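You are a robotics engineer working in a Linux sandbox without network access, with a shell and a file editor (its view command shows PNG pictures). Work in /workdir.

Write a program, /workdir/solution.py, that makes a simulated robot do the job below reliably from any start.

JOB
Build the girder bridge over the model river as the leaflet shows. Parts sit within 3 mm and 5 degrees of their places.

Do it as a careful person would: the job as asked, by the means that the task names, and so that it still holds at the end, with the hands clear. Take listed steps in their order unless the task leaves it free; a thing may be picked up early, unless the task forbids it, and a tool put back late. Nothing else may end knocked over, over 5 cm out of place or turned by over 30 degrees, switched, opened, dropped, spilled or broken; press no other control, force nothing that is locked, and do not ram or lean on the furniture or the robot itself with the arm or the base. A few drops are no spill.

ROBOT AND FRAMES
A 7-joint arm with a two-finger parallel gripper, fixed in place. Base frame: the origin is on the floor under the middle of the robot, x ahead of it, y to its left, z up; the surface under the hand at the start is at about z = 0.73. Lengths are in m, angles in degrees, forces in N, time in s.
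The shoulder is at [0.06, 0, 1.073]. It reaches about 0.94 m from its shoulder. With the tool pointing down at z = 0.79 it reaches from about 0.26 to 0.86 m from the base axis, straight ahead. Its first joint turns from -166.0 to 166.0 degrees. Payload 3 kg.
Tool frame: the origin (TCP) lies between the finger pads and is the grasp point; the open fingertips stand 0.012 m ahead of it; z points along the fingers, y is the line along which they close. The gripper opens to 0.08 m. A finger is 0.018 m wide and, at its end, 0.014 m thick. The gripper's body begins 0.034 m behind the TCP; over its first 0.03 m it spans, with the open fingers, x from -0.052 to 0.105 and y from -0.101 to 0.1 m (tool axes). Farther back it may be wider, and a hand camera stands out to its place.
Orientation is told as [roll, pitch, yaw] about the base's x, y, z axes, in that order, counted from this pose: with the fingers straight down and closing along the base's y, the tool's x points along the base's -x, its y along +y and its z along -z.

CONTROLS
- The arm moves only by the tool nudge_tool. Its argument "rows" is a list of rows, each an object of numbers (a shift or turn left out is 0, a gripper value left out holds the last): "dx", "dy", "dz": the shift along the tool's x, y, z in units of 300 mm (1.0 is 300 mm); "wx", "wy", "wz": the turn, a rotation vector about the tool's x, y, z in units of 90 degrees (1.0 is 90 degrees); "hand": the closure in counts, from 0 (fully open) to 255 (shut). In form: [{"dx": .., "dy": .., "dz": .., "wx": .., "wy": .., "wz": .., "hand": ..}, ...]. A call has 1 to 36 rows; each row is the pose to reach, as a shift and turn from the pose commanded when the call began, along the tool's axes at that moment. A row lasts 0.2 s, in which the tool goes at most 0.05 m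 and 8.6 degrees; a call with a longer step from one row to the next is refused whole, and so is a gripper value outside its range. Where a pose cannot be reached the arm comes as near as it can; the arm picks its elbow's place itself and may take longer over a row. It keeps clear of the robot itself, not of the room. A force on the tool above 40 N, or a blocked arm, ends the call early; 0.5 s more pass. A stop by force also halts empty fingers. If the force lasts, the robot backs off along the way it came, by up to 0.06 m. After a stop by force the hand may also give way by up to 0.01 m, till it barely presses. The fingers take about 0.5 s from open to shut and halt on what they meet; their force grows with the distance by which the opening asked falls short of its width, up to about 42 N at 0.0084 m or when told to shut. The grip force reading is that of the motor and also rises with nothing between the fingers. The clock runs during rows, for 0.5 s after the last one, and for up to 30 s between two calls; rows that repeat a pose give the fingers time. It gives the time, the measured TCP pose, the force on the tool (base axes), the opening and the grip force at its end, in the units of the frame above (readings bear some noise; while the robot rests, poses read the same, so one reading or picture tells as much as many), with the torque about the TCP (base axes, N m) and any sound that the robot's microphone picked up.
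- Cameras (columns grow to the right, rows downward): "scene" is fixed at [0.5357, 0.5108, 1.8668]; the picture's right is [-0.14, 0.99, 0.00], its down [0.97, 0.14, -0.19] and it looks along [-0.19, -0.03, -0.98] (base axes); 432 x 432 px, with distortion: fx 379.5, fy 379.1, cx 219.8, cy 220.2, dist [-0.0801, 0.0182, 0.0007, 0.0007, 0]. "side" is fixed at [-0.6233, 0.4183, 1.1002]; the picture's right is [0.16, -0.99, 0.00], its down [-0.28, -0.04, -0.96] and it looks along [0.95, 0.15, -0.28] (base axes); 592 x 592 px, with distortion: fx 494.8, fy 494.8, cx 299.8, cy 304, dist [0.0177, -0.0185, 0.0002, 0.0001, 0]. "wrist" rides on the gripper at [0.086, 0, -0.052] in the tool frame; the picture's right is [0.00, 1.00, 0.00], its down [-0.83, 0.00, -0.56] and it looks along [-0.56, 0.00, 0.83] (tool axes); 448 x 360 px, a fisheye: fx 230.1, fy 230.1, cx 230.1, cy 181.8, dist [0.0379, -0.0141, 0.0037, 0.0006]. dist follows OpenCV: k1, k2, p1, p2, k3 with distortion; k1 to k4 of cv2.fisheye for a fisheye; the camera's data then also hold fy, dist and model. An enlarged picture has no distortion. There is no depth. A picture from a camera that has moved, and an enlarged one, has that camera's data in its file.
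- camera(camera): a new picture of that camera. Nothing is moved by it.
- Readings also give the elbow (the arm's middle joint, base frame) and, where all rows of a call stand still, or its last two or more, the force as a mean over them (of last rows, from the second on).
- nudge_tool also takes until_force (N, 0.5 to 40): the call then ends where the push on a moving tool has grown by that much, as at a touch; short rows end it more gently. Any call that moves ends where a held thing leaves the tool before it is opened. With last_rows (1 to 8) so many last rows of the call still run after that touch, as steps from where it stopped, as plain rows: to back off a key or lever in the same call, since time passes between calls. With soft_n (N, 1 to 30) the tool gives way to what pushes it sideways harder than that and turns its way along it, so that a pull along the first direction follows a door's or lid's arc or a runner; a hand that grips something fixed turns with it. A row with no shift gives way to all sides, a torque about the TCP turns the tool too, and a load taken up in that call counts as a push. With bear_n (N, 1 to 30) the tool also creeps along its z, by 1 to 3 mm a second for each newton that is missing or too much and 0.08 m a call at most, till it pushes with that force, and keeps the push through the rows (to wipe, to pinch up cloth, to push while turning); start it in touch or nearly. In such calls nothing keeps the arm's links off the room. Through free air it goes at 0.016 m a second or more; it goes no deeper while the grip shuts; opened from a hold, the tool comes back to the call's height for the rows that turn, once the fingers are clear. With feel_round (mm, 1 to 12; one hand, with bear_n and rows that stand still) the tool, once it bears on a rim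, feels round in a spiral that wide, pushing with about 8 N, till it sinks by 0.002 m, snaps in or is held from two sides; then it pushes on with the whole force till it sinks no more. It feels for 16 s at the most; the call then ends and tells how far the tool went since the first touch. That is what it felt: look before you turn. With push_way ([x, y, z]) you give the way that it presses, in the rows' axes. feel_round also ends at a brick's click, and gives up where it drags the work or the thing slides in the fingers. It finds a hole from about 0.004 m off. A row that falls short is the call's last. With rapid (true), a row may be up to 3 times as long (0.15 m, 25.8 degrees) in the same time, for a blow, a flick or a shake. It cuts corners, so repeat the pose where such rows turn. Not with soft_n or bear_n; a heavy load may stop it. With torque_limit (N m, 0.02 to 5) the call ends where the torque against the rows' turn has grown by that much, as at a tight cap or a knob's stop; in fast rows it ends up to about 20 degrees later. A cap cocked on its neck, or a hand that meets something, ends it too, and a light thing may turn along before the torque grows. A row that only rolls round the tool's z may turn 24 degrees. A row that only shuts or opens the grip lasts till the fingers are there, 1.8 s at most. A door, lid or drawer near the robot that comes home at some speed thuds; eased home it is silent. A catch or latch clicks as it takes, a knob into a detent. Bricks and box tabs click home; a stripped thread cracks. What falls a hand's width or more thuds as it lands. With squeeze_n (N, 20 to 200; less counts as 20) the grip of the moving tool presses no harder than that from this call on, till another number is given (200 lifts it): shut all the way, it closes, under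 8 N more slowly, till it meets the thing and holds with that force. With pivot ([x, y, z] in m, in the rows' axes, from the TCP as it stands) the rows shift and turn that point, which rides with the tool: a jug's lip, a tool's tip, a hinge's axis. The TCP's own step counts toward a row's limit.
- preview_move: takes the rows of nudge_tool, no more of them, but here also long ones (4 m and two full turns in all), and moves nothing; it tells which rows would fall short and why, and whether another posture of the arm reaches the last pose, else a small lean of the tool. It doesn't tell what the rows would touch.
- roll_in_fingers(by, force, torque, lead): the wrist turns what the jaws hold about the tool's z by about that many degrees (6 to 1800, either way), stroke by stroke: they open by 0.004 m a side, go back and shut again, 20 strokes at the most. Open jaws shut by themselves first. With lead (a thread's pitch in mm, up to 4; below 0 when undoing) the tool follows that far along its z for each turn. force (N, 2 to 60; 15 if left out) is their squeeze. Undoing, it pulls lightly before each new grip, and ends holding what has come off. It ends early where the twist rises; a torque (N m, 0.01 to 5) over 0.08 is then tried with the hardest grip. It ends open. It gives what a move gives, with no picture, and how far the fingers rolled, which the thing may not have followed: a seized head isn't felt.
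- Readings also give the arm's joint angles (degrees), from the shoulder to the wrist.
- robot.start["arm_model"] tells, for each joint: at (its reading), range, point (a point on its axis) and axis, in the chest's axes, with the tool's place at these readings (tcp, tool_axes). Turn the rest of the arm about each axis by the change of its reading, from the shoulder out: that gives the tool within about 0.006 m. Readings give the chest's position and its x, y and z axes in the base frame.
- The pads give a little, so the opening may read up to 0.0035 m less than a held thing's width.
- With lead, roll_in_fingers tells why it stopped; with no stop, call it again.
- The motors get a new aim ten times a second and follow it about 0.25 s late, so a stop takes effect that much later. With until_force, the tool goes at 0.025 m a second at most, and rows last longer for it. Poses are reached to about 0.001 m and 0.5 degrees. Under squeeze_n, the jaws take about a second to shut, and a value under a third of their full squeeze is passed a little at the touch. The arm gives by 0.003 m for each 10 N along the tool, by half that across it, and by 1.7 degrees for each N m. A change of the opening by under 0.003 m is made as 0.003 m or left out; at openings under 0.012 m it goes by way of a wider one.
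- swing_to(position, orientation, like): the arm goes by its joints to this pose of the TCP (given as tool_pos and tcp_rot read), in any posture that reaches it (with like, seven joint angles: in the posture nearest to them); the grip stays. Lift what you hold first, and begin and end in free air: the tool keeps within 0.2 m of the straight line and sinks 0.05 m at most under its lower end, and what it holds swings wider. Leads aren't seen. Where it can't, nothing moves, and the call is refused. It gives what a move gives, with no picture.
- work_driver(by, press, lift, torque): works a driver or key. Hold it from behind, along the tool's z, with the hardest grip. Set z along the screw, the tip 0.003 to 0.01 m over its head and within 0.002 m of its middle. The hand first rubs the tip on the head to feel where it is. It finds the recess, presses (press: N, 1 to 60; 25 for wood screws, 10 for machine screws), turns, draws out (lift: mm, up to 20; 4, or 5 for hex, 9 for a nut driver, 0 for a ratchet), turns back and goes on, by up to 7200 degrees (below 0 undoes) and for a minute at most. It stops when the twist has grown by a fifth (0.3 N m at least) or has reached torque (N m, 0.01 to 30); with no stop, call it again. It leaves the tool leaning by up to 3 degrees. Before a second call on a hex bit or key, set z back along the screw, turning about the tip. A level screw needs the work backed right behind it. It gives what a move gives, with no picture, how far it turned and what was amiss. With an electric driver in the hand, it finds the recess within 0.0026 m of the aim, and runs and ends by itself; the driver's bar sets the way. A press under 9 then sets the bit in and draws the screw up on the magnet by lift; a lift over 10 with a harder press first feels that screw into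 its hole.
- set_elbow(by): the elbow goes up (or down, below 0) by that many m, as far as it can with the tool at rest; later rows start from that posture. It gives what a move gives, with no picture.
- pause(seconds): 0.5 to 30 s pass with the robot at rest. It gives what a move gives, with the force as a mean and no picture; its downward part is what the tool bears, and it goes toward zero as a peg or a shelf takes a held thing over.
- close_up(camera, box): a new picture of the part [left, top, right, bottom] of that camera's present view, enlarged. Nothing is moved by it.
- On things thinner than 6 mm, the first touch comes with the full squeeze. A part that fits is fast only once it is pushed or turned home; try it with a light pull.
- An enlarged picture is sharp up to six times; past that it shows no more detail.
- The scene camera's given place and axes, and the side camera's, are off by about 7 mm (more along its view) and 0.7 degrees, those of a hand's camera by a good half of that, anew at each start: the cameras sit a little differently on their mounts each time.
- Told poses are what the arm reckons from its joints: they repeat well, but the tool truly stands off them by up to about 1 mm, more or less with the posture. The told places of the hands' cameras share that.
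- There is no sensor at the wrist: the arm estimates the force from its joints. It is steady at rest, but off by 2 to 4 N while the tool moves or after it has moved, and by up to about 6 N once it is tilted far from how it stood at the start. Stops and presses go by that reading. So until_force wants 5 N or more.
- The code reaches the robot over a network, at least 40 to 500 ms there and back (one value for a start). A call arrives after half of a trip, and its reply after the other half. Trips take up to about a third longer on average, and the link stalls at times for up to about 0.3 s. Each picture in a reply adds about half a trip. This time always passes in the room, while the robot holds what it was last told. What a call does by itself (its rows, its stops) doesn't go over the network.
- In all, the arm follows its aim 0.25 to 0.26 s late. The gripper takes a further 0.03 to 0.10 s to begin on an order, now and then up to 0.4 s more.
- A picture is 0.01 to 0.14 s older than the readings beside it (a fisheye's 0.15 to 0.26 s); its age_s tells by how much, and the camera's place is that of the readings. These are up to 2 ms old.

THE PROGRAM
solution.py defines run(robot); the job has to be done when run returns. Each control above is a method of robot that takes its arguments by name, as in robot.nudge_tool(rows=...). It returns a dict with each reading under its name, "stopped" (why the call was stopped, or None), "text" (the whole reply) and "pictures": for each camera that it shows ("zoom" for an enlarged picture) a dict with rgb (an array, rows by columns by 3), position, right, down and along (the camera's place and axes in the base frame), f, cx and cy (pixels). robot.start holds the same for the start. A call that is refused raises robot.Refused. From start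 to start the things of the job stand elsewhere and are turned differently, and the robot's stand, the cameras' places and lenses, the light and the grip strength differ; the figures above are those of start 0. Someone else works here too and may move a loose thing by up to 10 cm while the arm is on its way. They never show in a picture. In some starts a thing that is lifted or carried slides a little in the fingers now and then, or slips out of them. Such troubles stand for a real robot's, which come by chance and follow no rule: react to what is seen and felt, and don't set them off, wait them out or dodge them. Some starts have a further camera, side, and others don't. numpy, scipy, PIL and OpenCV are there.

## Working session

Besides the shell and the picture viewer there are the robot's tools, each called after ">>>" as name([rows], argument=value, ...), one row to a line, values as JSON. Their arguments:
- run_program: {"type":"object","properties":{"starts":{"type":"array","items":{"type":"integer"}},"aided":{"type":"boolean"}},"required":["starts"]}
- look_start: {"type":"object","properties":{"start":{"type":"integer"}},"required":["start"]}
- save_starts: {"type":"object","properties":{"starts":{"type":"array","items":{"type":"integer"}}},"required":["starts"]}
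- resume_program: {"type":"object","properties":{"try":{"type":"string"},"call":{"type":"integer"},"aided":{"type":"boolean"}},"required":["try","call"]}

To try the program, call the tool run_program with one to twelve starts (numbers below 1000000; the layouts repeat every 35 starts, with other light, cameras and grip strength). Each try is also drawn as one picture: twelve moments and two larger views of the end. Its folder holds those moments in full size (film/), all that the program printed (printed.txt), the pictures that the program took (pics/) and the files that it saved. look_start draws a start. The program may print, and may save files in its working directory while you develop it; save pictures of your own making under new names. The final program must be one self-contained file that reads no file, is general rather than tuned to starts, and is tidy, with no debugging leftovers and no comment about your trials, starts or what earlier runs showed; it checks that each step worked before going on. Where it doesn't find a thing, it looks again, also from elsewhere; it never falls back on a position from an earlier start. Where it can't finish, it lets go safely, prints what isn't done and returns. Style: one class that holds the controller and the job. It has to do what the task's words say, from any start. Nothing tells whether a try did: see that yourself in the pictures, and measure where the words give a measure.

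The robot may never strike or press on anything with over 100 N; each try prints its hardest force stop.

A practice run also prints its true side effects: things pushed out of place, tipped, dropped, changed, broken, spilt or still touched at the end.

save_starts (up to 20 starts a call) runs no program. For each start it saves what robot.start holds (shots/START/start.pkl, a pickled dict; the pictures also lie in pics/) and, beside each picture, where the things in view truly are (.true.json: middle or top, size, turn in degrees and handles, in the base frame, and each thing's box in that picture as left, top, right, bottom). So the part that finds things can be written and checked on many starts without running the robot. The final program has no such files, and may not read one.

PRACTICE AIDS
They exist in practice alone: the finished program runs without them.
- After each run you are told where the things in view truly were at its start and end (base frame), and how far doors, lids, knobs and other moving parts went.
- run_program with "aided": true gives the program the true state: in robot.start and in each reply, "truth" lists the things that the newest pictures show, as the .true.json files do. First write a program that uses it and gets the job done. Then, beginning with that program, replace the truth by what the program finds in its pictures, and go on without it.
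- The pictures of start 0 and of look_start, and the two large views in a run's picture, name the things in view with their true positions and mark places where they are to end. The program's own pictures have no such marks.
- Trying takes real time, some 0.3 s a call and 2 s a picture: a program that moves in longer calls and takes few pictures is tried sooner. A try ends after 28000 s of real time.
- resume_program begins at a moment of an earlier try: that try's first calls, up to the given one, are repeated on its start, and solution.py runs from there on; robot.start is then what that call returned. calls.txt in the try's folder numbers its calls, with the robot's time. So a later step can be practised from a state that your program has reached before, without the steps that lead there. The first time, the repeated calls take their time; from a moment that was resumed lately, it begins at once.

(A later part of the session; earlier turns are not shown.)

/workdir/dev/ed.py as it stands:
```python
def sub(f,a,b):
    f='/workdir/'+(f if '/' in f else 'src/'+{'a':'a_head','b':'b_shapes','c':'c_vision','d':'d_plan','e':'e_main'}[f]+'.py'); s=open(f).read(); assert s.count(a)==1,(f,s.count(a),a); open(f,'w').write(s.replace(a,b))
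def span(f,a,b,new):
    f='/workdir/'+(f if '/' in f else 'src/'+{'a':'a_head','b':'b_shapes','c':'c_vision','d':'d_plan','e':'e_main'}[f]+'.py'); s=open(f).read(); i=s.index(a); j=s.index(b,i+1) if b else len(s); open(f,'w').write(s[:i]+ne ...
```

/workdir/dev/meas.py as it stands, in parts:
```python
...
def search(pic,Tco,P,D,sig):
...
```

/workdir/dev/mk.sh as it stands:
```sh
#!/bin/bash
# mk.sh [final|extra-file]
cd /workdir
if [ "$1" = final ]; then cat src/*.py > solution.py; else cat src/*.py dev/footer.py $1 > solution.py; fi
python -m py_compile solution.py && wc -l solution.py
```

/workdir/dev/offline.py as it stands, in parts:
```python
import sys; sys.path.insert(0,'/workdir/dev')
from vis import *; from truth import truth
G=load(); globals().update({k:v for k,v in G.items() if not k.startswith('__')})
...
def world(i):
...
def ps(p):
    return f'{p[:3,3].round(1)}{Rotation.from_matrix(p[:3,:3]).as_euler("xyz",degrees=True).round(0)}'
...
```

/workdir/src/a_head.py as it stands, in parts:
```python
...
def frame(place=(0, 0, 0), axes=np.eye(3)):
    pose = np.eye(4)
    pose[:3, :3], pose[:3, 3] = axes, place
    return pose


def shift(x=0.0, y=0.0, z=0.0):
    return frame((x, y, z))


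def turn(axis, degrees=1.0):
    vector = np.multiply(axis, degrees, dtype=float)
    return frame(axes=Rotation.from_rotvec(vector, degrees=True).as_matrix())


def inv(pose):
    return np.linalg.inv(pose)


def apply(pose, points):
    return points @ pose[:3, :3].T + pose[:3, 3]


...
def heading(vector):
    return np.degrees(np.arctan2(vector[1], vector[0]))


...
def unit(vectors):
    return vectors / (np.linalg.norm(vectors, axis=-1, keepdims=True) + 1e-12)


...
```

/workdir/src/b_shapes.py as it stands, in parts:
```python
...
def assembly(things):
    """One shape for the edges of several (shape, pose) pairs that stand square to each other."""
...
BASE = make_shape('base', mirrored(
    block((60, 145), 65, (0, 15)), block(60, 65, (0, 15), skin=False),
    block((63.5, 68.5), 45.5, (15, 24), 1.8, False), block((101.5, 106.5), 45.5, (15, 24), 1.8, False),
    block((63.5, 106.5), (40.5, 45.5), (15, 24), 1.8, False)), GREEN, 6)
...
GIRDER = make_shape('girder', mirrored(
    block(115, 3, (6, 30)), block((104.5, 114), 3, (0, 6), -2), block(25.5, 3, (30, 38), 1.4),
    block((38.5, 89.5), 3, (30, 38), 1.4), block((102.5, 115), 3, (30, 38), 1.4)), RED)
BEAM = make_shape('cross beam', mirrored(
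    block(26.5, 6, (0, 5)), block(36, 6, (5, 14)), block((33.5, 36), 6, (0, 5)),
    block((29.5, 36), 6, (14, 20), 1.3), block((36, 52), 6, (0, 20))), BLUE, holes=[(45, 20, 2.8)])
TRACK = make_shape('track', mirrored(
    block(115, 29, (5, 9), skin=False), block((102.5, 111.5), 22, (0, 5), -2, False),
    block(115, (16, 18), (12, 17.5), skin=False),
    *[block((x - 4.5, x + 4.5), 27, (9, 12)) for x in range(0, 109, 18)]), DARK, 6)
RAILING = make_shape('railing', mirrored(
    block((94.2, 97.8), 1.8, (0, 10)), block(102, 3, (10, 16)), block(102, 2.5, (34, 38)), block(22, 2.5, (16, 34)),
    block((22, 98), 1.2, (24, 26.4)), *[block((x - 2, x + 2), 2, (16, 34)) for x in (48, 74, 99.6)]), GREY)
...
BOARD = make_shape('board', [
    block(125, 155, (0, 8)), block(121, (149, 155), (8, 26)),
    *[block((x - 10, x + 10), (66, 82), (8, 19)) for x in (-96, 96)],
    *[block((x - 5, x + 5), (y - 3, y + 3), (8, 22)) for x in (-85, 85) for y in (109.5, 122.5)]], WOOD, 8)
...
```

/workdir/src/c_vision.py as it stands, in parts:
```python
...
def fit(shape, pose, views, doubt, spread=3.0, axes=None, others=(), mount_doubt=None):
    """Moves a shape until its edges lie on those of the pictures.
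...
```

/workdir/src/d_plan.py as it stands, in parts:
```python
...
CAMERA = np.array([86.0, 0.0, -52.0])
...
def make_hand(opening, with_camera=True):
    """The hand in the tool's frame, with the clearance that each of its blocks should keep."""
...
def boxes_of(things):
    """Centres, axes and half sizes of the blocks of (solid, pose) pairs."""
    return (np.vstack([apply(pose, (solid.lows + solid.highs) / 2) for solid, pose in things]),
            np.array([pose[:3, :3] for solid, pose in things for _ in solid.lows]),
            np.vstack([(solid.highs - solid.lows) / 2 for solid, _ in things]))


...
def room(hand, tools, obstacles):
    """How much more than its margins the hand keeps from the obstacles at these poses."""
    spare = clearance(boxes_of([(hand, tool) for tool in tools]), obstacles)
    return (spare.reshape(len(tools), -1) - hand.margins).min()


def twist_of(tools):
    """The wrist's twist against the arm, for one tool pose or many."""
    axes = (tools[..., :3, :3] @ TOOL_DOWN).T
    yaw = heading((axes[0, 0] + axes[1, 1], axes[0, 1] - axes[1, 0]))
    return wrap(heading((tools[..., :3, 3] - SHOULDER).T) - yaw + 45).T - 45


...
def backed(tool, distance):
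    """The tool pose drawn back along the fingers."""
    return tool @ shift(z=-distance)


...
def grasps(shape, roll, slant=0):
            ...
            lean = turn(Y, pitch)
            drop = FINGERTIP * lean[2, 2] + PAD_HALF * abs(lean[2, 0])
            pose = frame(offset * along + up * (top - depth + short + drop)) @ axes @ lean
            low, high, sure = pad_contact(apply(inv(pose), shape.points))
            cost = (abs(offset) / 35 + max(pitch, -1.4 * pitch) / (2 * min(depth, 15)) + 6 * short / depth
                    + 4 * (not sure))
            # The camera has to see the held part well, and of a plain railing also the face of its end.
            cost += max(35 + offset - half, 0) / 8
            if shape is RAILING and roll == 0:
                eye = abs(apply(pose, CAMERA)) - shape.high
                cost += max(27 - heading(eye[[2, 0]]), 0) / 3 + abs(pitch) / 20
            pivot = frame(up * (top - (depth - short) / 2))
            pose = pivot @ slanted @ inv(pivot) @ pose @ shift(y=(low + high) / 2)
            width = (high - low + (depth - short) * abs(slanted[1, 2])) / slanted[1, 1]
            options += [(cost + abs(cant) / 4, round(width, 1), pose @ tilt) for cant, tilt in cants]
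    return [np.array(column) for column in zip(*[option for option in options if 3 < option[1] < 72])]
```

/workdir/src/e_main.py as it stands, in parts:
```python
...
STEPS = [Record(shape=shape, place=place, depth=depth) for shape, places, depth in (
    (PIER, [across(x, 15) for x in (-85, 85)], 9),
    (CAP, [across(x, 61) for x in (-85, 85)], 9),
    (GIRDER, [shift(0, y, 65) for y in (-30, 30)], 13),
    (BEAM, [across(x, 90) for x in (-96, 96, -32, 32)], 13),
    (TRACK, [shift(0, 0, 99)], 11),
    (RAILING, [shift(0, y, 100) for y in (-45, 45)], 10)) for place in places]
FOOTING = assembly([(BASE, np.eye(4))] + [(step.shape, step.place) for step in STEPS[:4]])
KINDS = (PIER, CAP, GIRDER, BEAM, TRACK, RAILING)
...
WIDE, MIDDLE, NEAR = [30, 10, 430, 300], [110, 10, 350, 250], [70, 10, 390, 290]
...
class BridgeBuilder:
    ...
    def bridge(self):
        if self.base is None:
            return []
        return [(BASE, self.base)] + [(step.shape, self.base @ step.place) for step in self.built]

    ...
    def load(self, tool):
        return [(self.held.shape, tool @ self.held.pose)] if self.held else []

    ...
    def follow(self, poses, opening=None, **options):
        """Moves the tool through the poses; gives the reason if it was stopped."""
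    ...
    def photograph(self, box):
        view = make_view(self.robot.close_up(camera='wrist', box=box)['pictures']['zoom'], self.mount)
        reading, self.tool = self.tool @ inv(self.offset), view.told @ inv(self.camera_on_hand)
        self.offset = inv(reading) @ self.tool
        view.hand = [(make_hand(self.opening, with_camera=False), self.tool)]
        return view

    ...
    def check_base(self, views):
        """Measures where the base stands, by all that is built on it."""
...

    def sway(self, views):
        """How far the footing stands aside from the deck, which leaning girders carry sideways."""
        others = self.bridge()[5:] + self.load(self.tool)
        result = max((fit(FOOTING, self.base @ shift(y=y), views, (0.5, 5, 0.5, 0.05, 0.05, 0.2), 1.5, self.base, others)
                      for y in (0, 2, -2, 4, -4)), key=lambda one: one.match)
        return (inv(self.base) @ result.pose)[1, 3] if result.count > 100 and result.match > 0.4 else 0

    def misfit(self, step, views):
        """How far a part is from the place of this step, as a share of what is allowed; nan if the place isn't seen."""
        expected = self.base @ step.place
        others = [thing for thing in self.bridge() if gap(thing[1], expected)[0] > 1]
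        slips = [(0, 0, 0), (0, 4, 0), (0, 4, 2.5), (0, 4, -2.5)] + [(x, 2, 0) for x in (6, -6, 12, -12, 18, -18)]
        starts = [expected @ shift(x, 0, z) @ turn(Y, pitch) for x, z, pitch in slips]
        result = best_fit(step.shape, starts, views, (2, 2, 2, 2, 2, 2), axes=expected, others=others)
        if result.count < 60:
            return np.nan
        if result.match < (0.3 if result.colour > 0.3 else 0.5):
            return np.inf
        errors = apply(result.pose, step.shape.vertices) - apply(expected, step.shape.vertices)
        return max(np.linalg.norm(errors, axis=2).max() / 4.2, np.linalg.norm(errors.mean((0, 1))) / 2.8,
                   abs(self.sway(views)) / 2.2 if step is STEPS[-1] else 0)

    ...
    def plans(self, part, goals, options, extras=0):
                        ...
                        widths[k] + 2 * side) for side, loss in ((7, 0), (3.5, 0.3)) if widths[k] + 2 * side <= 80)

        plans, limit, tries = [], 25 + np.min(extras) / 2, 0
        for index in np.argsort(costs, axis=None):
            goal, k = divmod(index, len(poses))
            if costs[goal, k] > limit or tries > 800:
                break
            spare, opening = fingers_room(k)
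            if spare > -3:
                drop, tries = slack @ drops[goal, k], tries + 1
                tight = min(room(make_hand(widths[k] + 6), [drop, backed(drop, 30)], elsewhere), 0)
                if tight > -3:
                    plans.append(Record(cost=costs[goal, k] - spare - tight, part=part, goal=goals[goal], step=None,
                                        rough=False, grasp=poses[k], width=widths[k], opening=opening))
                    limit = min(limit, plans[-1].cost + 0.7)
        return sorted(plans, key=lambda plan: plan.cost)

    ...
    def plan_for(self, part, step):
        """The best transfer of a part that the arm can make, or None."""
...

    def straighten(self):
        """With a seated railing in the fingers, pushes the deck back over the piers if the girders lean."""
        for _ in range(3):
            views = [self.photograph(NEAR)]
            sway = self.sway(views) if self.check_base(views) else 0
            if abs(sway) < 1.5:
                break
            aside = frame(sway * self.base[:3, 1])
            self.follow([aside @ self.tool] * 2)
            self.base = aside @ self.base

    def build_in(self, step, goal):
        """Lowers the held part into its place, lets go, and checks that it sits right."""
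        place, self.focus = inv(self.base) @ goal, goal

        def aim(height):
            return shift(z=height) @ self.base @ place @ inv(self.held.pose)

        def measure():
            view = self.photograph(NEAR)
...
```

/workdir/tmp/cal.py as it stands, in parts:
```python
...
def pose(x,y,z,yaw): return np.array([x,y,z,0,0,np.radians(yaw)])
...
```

View /workdir/tmp/a.png

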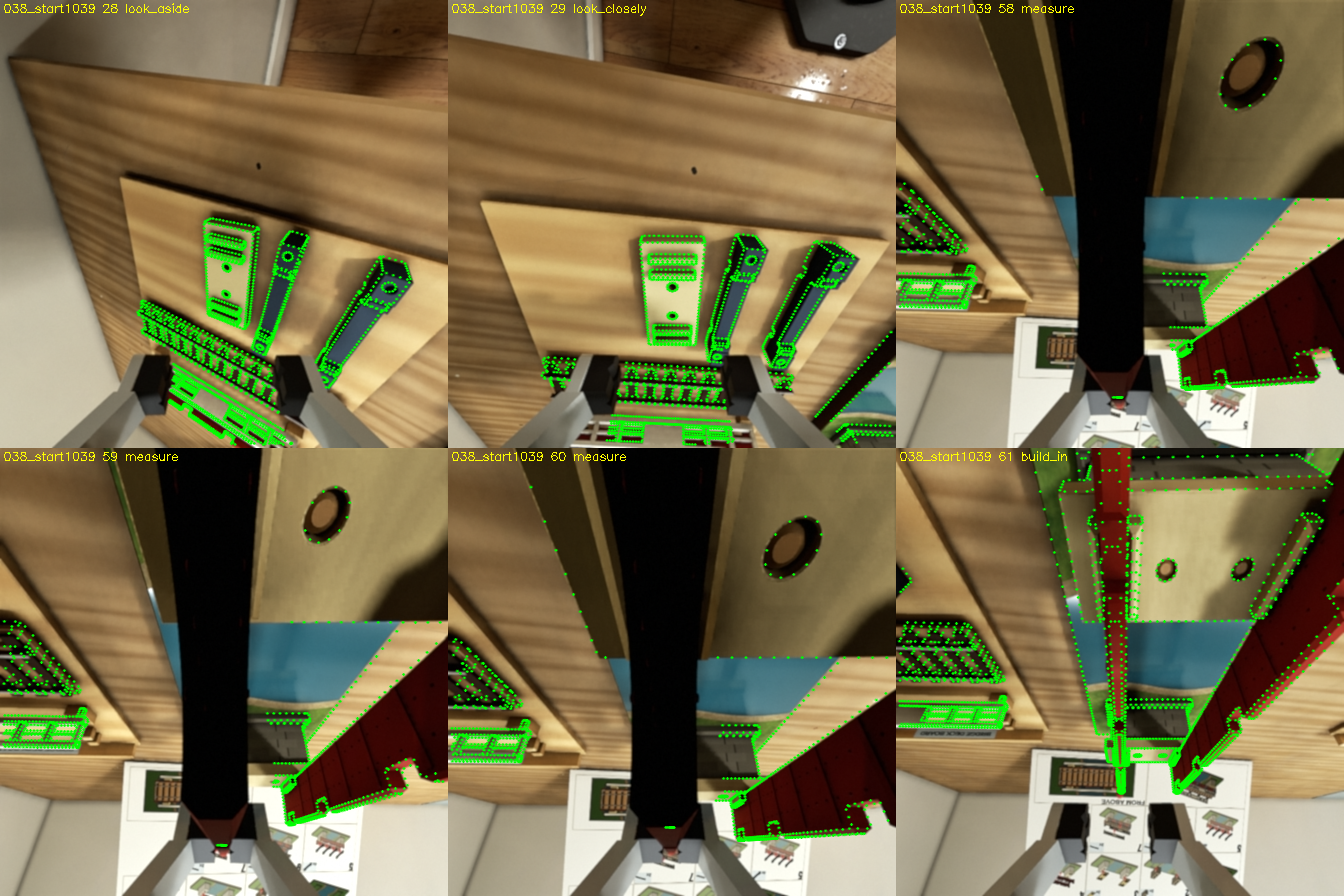

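```bash
cd /workdir && python - <<'E'
import re,glob,collections
R=collections.defaultdict(list)
for f in sorted(glob.glob('runs/02[3-9]*/log.txt')+glob.glob('runs/038*/log.txt')):
    name=None; key=None
    for l in open(f):
        m=re.search(r'== complete (.*) \d+',l)
        if m: name=m[1]
        m=re.search(r'plan \S+ grasp \[(.*?)\]\[(.*?)\] open \S+ (\w+)',l)
        if m:
            p=[float(v) for v in m[1].split()]; e=[float(v) for v in m[2].split()]
            key=(name,round(e[1]),m[3]) if abs(abs(e[0])-180)<11 else None
        m=re.search(r'hold \[(.*?)\] m=(\S+)/\S+ n=(\d+)',l)
        if m and key and key[2]=='direct':
            v=[float(x) for x in m[1].split()]; R[key[:2]].append((int(m[3]),(v[0]**2+v[2]**2)**.5))
import numpy as np
for k in sorted(R):
    a=np.array(R[k]); print(k,len(a),'n',int(a[:,0].min()),int(np.median(a[:,0])),'slide med',np.median(a[:,1]).round(1),'>2:',(a[:,1]>2).mean().round(2))
E
```

```text
('cap', -10) 9 n 723 897 slide med 0.4 >2: 0.0
('cap', 0) 206 n 770 850 slide med 0.1 >2: 0.02
('cap', 10) 6 n 760 762 slide med 0.3 >2: 0.0
('cap', 40) 3 n 272 272 slide med 0.1 >2: 0.0
('cross beam', -60) 2 n 324 327 slide med 0.4 >2: 0.0
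('cross beam', -40) 2 n 295 295 slide med 0.5 >2: 0.0
('cross beam', -20) 4 n 334 342 slide med 0.4 >2: 0.0
('cross beam', -10) 6 n 273 277 slide med 0.3 >2: 0.0
('cross beam', 0) 316 n 215 299 slide med 0.3 >2: 0.03
('cross beam', 20) 2 n 245 246 slide med 0.6 >2: 0.0
('cross beam', 30) 4 n 190 190 slide med 2.9 >2: 0.5
('cross beam', 35) 5 n 46 46 slide med 0.2 >2: 0.0
('girder', -35) 2 n 378 389 slide med 0.0 >2: 0.0
('girder', -30) 10 n 293 296 slide med 0.2 >2: 0.0
('girder', -20) 8 n 308 357 slide med 0.7 >2: 0.12
('girder', -10) 2 n 273 276 slide med 0.2 >2: 0.0
('girder', 0) 121 n 228 292 slide med 0.0 >2: 0.03
('girder', 10) 18 n 243 354 slide med 0.2 >2: 0.0
('girder', 20) 45 n 84 211 slide med 0.3 >2: 0.07
('girder', 30) 12 n 66 141 slide med 1.6 >2: 0.42
('girder', 40) 2 n 110 110 slide med 0.6 >2: 0.0
('pier', -55) 4 n 172 177 slide med 0.3 >2: 0.0
('pier', -50) 15 n 168 175 slide med 0.3 >2: 0.0
('pier', -45) 2 n 175 175 slide med 0.8 >2: 0.0
('pier', -20) 12 n 242 246 slide med 0.1 >2: 0.08
('pier', -10) 7 n 277 312 slide med 0.2 >2: 0.0
('pier', 0) 258 n 228 319 slide med 0.3 >2: 0.04
('pier', 10) 6 n 283 284 slide med 0.3 >2: 0.0
('pier', 20) 8 n 194 238 slide med 0.6 >2: 0.38
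('pier', 30) 18 n 136 140 slide med 0.8 >2: 0.22
('pier', 35) 8 n 138 138 slide med 0.4 >2: 0.12
('pier', 40) 3 n 120 120 slide med 0.8 >2: 0.0
('railing', 0) 164 n 219 332 slide med 0.4 >2: 0.08
('railing', 10) 6 n 302 331 slide med 0.9 >2: 0.17
('railing', 30) 9 n 126 156 slide med 1.2 >2: 0.11
('railing', 35) 2 n 137 138 slide med 0.3 >2: 0.0
('railing', 40) 4 n 226 235 slide med 0.4 >2: 0.25
('railing', 55) 2 n 358 358 slide med 0.8 >2: 0.0
('track', 0) 88 n 1028 1174 slide med 0.2 >2: 0.05
```

```bash
cd /workdir && python - <<'E'
import sys; sys.path.insert(0,'dev')
from offline import *
board=shift(287.2,673.3,729.8)@turn(Z,-44.2); cap=shift(82.9,615.6,730.4)@turn(Z,-47.2)
for pitch,z in ((20,15.9),(10,14.9),(-20,15.9)):
    g=frame((-28,0,z),Rotation.from_euler('xyz',[180,pitch,0],degrees=True).as_matrix()); t=cap@g
    print(pitch,room(make_hand(52),[t],boxes_of([(BOARD,board)])),room(make_hand(45),[t],boxes_of([(BOARD,board)])),apply(inv(board)@t,np.array([[9,26,12],[-9,26,12],[9,-26,12],[-9,-26,12]])).round(1).tolist())
E
python dev/offline.py 2>&1 | cut -c1-200 > tmp/plans_before.txt; grep -o "gi[^ ]*" tmp/plans_before.txt | tr '\n' ' '
```

```text
20 -0.1066705382685178 0.06548245976189482 [[-131.2, -208.5, 2.1], [-148.1, -207.6, 8.3], [-128.5, -156.6, 2.1], [-145.4, -155.7, 8.3]]
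10 -1.388788064932968 -1.2083911529173725 [[-128.8, -208.7, 2.1], [-146.5, -207.7, 5.2], [-126.1, -156.7, 2.1], [-143.8, -155.8, 5.2]]
-20 -2.2784420598360304 -2.215712608574626 [[-123.0, -209.0, 8.3], [-139.9, -208.1, 2.1], [-120.3, -157.0, 8.3], [-137.2, -156.1, 2.1]]
gi:0.3 gi:3.5/p30 gi:0.2 gi:0.4 gi:0.9/p20 gi:3.6/p20 gi:1.2/p10 gi:0.3 gi:0.4 gi:0.6/p10 gi:0.3 gi:0.7/p10 gi:0.2 gi:0.4 gi:3.0/p20 gi:2.4/p20 gi:0.1 gi:0.3 gi:1.2/p30 gi:2.4/p20 gi:0.2 gi:0.1 gi:0.2 gi:0.1 gi:0.2 gi:0.2 gi:0.2 gi:0.3 gi:0.2 gi:3.4/p20 gi:1.9/p20 gi:0.2 gi:0.2 gi:0.3 gi:2.8/p20 gi:0.1 gi:1.2/p10 gi:0.3 gi:0.2 gi:0.1 gi:0.3 gi:1.8/p20 gi:0.2 gi:3.4/p30 gi:1.2/p10 gi:0.4 gi:1.2/p20 gi:3.4/p20 gi:3.2/p20 gi:1.9/p20 gi:0.3 gi:0.8/p10 gi:0.3 gi:1.9/p20 gi:0.2 gi:1.9/p20 gi:0.1 gi:0.2 gi:0.1 gi:0.1 gi:0.2 gi:0.2 gi:0.2 gi:1.2/p20 gi:0.2 gi:0.7/p10 gi:0.1 gi:0.4 gi:1.8/p20 gi:1.5/p20 
```

```bash
cd /workdir && cp -r src src_v8 && python - <<'E'
import sys; sys.path.insert(0,'/workdir/dev')
from ed import *
sub('e',"FOOTING = assembly([(BASE, np.eye(4))] + [(step.shape, step.place) for step in STEPS[:4]])",
        "DECK = assembly([(step.shape, step.place) for step in STEPS if step.shape is BEAM or step.shape is TRACK])")
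span('e',"    def sway(self, views):","    def misfit(",'''    def sway(self, views):
        """The shift that would centre the deck over the base, from which play and leaning girders let it wander."""
        starts, places = [(0, 0), (2, 0), (-2, 0), (0, 2), (0, -2), (0, 4), (0, -4)], []
        for shape, names in ((BASE, [BASE.name]), (DECK, [BEAM.name, TRACK.name])):
            others = [thing for thing in self.bridge() + self.load(self.tool) if thing[0].name not in names]
            result = max((fit(shape, self.base @ shift(x, y), views, (3, 3, 0.5, 0.05, 0.05, 0.2), 1.5, self.base, others)
                          for x, y in starts), key=lambda one: one.match)
            if result.count < 90 or result.match < 0.4:
                return np.zeros(3)
            places.append(result.pose[:3, 3])
        return (places[0] - places[1]) * (1, 1, 0)

''')
sub('e',"abs(self.sway(views)) / 2.2 if step is STEPS[-1] else 0)","np.linalg.norm(self.sway(views)) / 2.5 if step is STEPS[-1] else 0)")
span('e',"    def straighten(self):","    def build_in(",'''    def straighten(self):
        """With a seated railing in the fingers, pushes the deck back over the middle of the base."""
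        for _ in range(3):
            views = [self.photograph(NEAR)]
            sway = self.sway(views) if self.check_base(views) else np.zeros(3)
            if np.linalg.norm(sway) < 1:
                break
            self.follow([frame(sway) @ self.tool] * 2)
            self.base = frame(sway / 2) @ self.base

''')
sub('d',"""            if shape is RAILING and roll == 0:
                eye = abs(apply(pose, CAMERA)) - shape.high
                cost += max(27 - heading(eye[[2, 0]]), 0) / 3 + abs(pitch) / 20
""","""            eye = abs(apply(pose, CAMERA)) - shape.high
            if shape is RAILING and roll == 0:
                cost += max(27 - heading(eye[[2, 0]]), 0) / 3 + abs(pitch) / 20
            elif shape is GIRDER and roll == 0:
                cost += max(26 - eye[2], 0) / 4
""")
E
cat dev/ed.py; grep -n "def fingers_room" -B2 -A8 src/e_main.py; dev/mk.sh; python dev/offline.py 2>&1 | cut -c1-200 > tmp/plans_after.txt; grep -o "gi[^ ]*" tmp/plans_after.txt | tr '\n' ' '
```

```text
def sub(f,a,b):
    f='/workdir/'+(f if '/' in f else 'src/'+{'a':'a_head','b':'b_shapes','c':'c_vision','d':'d_plan','e':'e_main'}[f]+'.py'); s=open(f).read(); assert s.count(a)==1,(f,s.count(a),a); open(f,'w').write(s.replace(a,b))
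def span(f,a,b,new):
    f='/workdir/'+(f if '/' in f else 'src/'+{'a':'a_head','b':'b_shapes','c':'c_vision','d':'d_plan','e':'e_main'}[f]+'.py'); s=open(f).read(); i=s.index(a); j=s.index(b,i+1) if b else len(s); open(f,'w').write(s[:i]+new+s[j:])
480-
481-        @cache
482:        def fingers_room(k):
483-            between_jaws = picks[k, None, :3, 3], picks[k, None, :3, :3], np.array([[PAD_HALF, widths[k] / 2, 10]])
484-            if clearance(between_jaws, elsewhere)[0] < -1:
485-                return -np.inf, None
486-            return max((min(room(make_hand(widths[k] + 2 * side), [picks[k], backed(picks[k], 30)], around), 0) - loss,
487-                        widths[k] + 2 * side) for side, loss in ((7, 0), (3.5, 0.3)) if widths[k] + 2 * side <= 80)
488-
489-        plans, limit, tries = [], 25 + np.min(extras) / 2, 0
490-        for index in np.argsort(costs, axis=None):
1691 solution.py
gi:0.3 gi:3.9/p10 gi:0.2 gi:0.4 gi:0.9/p20 gi:3.9/p11 gi:1.2/p10 gi:0.3 gi:0.4 gi:0.6/p10 gi:0.3 gi:0.7/p10 gi:0.2 gi:0.4 gi:3.3/p11 gi:2.4/p20 gi:0.1 gi:0.3 gi:1.2/p30 gi:2.6/p10 gi:0.2 gi:0.1 gi:0.2 gi:0.1 gi:0.2 gi:0.2 gi:0.2 gi:0.3 gi:0.2 gi:3.4/p10 gi:2.0/p10 gi:0.3 gi:0.2 gi:0.3 gi:3.4/p10 gi:0.1 gi:1.2/p10 gi:0.3 gi:0.2 gi:0.1 gi:0.3 gi:2.1/p10 gi:0.2 gi:4.0/p10 gi:1.2/p10 gi:0.4 gi:1.2/p20 gi:3.7/p10 gi:3.2/p20 gi:2.2/p10 gi:0.3 gi:0.8/p10 gi:0.3 gi:2.2/p10 gi:0.2 gi:2.1/p10 gi:0.1 gi:0.2 gi:0.1 gi:0.1 gi:0.2 gi:0.2 gi:0.2 gi:1.5/p10 gi:0.2 gi:0.7/p10 gi:0.1 gi:0.4 gi:2.1/p10 gi:1.5/p20 
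```

```bash
cd /workdir && python - <<'E'
import sys; sys.path.insert(0,'/workdir/dev')
from ed import *
sub('e',"""            return max((min(room(make_hand(widths[k] + 2 * side), [picks[k], backed(picks[k], 30)], around), 0) - loss,
                        widths[k] + 2 * side) for side, loss in ((7, 0), (3.5, 0.3)) if widths[k] + 2 * side <= 80)
""","""            return max((min(room(make_hand(opening), [picks[k], backed(picks[k], 30)], around), 0) - loss
                        - risk(picks[k], opening, elsewhere), opening)
                       for opening, loss in ((widths[k] + 14, 0), (widths[k] + 7, 0.3)) if opening <= 80)
""")
sub('e',"            if spare > -3:\n","            if spare > -4:\n")
sub('d',"def twist_of(tools):",'''def risk(tool, opening, obstacles):
    """A cost, up to 1, for fingers that would be stopped if the things stood a little otherwise than is thought."""
    aside = [frame(x * unit(tool[:3, 0] * (1, 1, 0))) @ tool for x in (2.5, -2.5)]
    return np.clip(-room(make_hand(opening + 5), aside, obstacles) / 2, 0, 1)


def twist_of(tools):''')
E
dev/mk.sh; python dev/offline.py 2>&1 | cut -c1-200 > tmp/plans_after2.txt; paste -d'\n' tmp/plans_after.txt tmp/plans_after2.txt | head -40
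```

```text
1698 solution.py
0 pi:0.3 piS:9.5/p45 pi:4.1/p60 ca:0.2 ca:0.2 gi:0.3 gi:3.9/p10 cr:0.2 cr:0.2 cr:0.3 cr:0.1 tr:1.3 ra:1.6 ra:2.0/p10 7s
0 pi:0.3 piS:9.7/p45 pi:4.1/p60 ca:0.2 ca:0.2 gi:0.3 gi:3.9/p10 cr:0.2 cr:0.2 cr:0.3 cr:0.1 tr:1.6 ra:1.6 ra:2.0/p10 9s
1 pi:0.3 pi:0.0 ca:0.2 ca:0.2 gi:0.2 gi:0.4 cr:0.1 cr:0.3 cr:0.2 cr:0.4 tr:1.2 ra:1.5 ra:1.6 2s
1 pi:0.3 pi:0.0 ca:0.2 ca:0.2 gi:0.2 gi:0.4 cr:0.1 cr:0.3 cr:0.2 cr:0.5 tr:1.9 ra:1.5 ra:1.6 2s
2 pi:0.2 pi:0.1 ca:0.0 ca:5.0/p5 gi:0.9/p20 gi:3.9/p11 cr:0.2 cr:0.1 cr:0.1 cr:0.0 tr:1.1 ra:1.5 ra:1.5 2s
2 pi:0.2 pi:0.1 ca:0.0 ca:5.1/p5 gi:0.9/p20 gi:3.9/p10 cr:0.2 cr:0.1 cr:0.1 cr:0.0 tr:2.1 ra:1.5 ra:1.5 3s
3 pi:0.3 pi:7.9/p22 ca:1.0 ca:0.2 gi:1.2/p10 gi:0.3 cr:0.1 cr:0.0 cr:0.3 crS:14.5 crS:8.6/p60 cr:2.0/p30 tr:1.2 ra:1.3 ra:1.5 23s
3 pi:0.3 pi:8.9/p22 ca:1.3 ca:0.2 gi:1.2/p10 gi:0.3 cr:0.1 cr:0.0 cr:0.3 crS:14.9 crS:8.6/p60 cr:2.0/p30 tr:1.9 ra:1.3 ra:1.5 37s
4 pi:0.3 pi:0.3 ca:0.3 ca:0.3 gi:0.4 gi:0.6/p10 cr:0.1 cr:0.3 cr:0.3 cr:0.3 tr:1.2 ra:1.5 ra:1.3 2s
4 pi:0.3 pi:0.3 ca:0.3 ca:0.3 gi:0.4 gi:0.6/p10 cr:0.1 cr:0.3 cr:0.3 cr:0.3 tr:1.8 ra:1.5 ra:1.3 2s
5 pi:0.2 pi:0.1 ca:1.1 ca:0.1 gi:0.3 gi:0.7/p10 cr:0.1 cr:0.2 cr:0.2 cr:0.7 tr:1.2 ra:1.5 ra:1.5 2s
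5 pi:0.2 pi:0.1 ca:2.0 ca:0.1 gi:0.3 gi:0.7/p10 cr:0.1 cr:0.2 cr:0.2 cr:0.7 tr:1.6 ra:1.5 ra:1.5 2s
6 pi:0.3 pi:0.1 ca:0.2 ca:0.1 gi:0.2 gi:0.4 cr:0.1 cr:0.3 cr:0.2 cr:0.2 tr:1.3 ra:1.4 ra:1.6 2s
6 pi:0.3 pi:0.1 ca:0.2 ca:0.1 gi:0.2 gi:0.4 cr:0.1 cr:0.3 cr:0.2 cr:0.2 tr:2.3 ra:1.4 ra:1.6 2s
/workdir/dev/offline.py:61: RuntimeWarning: invalid value encountered in arccos
/workdir/dev/offline.py:61: RuntimeWarning: invalid value encountered in arccos
  pitch=np.degrees(np.arccos(-b.tool[2,2]))
  pitch=np.degrees(np.arccos(-b.tool[2,2]))
7 pi:0.3 pi:0.2 ca:0.3 ca:0.1 gi:3.3/p11 gi:2.4/p20 cr:0.3 cr:0.1 cr:0.2 cr:0.3 tr:1.3 ra:1.5 ra:1.4 2s
7 pi:0.3 pi:0.2 ca:0.3 ca:0.1 gi:3.3/p10 gi:2.4/p20 cr:0.3 cr:0.1 cr:0.2 cr:0.3 tr:1.6 ra:1.5 ra:1.4 2s
8 pi:0.2 pi:0.2 ca:0.7/p10 ca:0.2 gi:0.1 gi:0.3 cr:0.6 cr:5.5 cr:0.1 cr:0.1 tr:1.1 ra:1.3 ra:1.5 4s
8 pi:0.2 pi:0.2 ca:0.7/p10 ca:0.2 gi:0.1 gi:0.3 cr:0.7 cr:6.3 cr:0.1 cr:0.1 tr:1.5 ra:1.3 ra:1.5 7s
9 pi:0.3 pi:0.2 ca:0.2 ca:0.6 gi:1.2/p30 gi:2.6/p10 cr:0.2 cr:0.1 cr:0.3 cr:0.2 tr:1.2 ra:1.6 ra:1.4 2s
9 pi:0.3 pi:0.2 ca:0.2 ca:0.6 gi:1.2/p20 gi:2.6/p10 cr:0.2 cr:0.1 cr:0.3 cr:0.2 tr:1.9 ra:1.6 ra:1.4 2s
10 pi:0.0 pi:0.2 ca:1.0 ca:0.0 gi:0.2 gi:0.1 cr:0.2 cr:1.2/p10 cr:0.1 cr:0.1 tr:1.3 ra:1.3 ra:1.3 2s
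10 pi:0.0 pi:0.2 ca:1.3 ca:0.0 gi:0.2 gi:0.1 cr:0.2 cr:1.3 cr:0.1 cr:0.1 tr:2.0 ra:1.3 ra:1.3 2s
11 pi:0.3 pi:0.2 ca:0.2 ca:0.1 gi:0.2 gi:0.1 cr:0.5 cr:0.3 cr:0.2 cr:0.3 tr:1.2 ra:1.5 ra:1.3 2s
11 pi:0.3 pi:0.2 ca:0.2 ca:0.1 gi:0.2 gi:0.1 cr:0.5 cr:0.3 cr:0.2 cr:0.3 tr:1.8 ra:1.5 ra:1.3 2s
12 pi:0.3 pi:0.2 ca:1.2 ca:0.1 gi:0.2 gi:0.2 cr:0.3 cr:0.2 cr:0.1 cr:0.3 tr:1.2 ra:1.4 ra:1.5 2s
12 pi:0.3 pi:0.2 ca:2.2 ca:0.1 gi:0.2 gi:0.2 cr:0.3 cr:0.2 cr:0.1 cr:0.3 tr:1.7 ra:1.4 ra:1.5 2s
13 pi:0.2 pi:0.0 ca:0.1 ca:0.2 gi:0.2 gi:0.3 cr:0.1 cr:0.0 cr:0.3 cr:0.3 tr:1.2 ra:1.4 ra:1.5 2s
13 pi:0.2 pi:0.0 ca:0.1 ca:0.2 gi:0.2 gi:0.3 cr:0.1 cr:0.0 cr:0.3 cr:0.3 tr:1.6 ra:1.4 ra:1.5 2s
14 pi:0.4 pi:1.3/p20 ca:0.2 ca:0.2 gi:0.2 gi:3.4/p10 cr:13.2/p46 cr:0.3 cr:0.2 cr:0.2 tr:1.8 ra:1.5 ra:1.7 12s
14 pi:0.4 pi:1.3/p20 ca:0.2 ca:0.2 gi:0.2 gi:3.4/p10 cr:14.2/p46 cr:0.3 cr:0.2 cr:0.2 tr:2.2/p10 ra:1.5 ra:1.7 21s
15 pi:0.3 pi:0.1 ca:0.1 ca:0.1 gi:2.0/p10 gi:0.3 cr:0.2 cr:0.1 cr:0.2 cr:0.2 tr:1.1 ra:1.5 ra:1.5 2s
15 pi:0.3 pi:0.1 ca:0.1 ca:0.1 gi:2.0/p10 gi:0.3 cr:0.2 cr:0.1 cr:0.2 cr:0.2 tr:1.9 ra:1.5 ra:1.5 2s
16 pi:0.2 pi:0.3 ca:0.3 ca:0.1 gi:0.2 gi:0.3 cr:0.2 cr:0.1 cr:0.2 cr:0.3 tr:1.3 ra:1.4 ra:1.4 2s
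16 pi:0.2 pi:0.3 ca:0.3 ca:0.1 gi:0.2 gi:0.3 cr:0.2 cr:0.1 cr:0.2 cr:0.3 tr:2.0 ra:1.4 ra:1.4 2s
17 pi:0.2 pi:0.4 ca:0.1 ca:0.1 gi:3.4/p10 gi:0.1 cr:0.2 cr:0.6 cr:0.0 cr:0.1 tr:1.3 ra:1.3 ra:1.3 2s
17 pi:0.2 pi:0.4 ca:0.4 ca:0.1 gi:3.4/p10 gi:0.1 cr:0.2 cr:0.7 cr:0.0 cr:0.1 tr:2.0 ra:1.3 ra:1.3 2s
```

```bash
cd /workdir && cat > tmp/t.py <<'E'
import sys; sys.path.insert(0,'/workdir/dev')
from offline import *
import offline
real=G['risk']
for i in range(35):
    b=world(i); b.built=STEPS[:10]; b.pending=STEPS[10:]; b.loose=[p for p in b.loose if p.shape is TRACK or p.shape is RAILING]; out=[]
    part=next(p for p in b.loose if p.shape is TRACK)
    for r in (lambda *a:0, real):
        G['risk']=r; plan=b.plan_for(part,STEPS[10]); out.append(f'{plan.cost:.1f} {ps(plan.grasp)} {plan.opening}')
    if out[0][4:]!=out[1][4:]: print(i,*out,sep='   ')
E
python tmp/t.py
```

```text
14   1.7 [ 0.   0.  15.6][180.   0. 180.] 72.0   2.0 [ 0.  0. 17.][180. -10. 180.] 72.0
19   5.9 [-70.   0.  17.][180. -10.   0.] 72.0   6.1 [-84.   0.  17.][180. -10.   0.] 72.0
29   2.1 [ 0.   0.  15.6][180.   0. 180.] 72.0   2.5 [ 0.   0.  15.6][180.   0. 180.] 65.0
```

```bash
cd /workdir && dev/mk.sh
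```

```text
1698 solution.py
```

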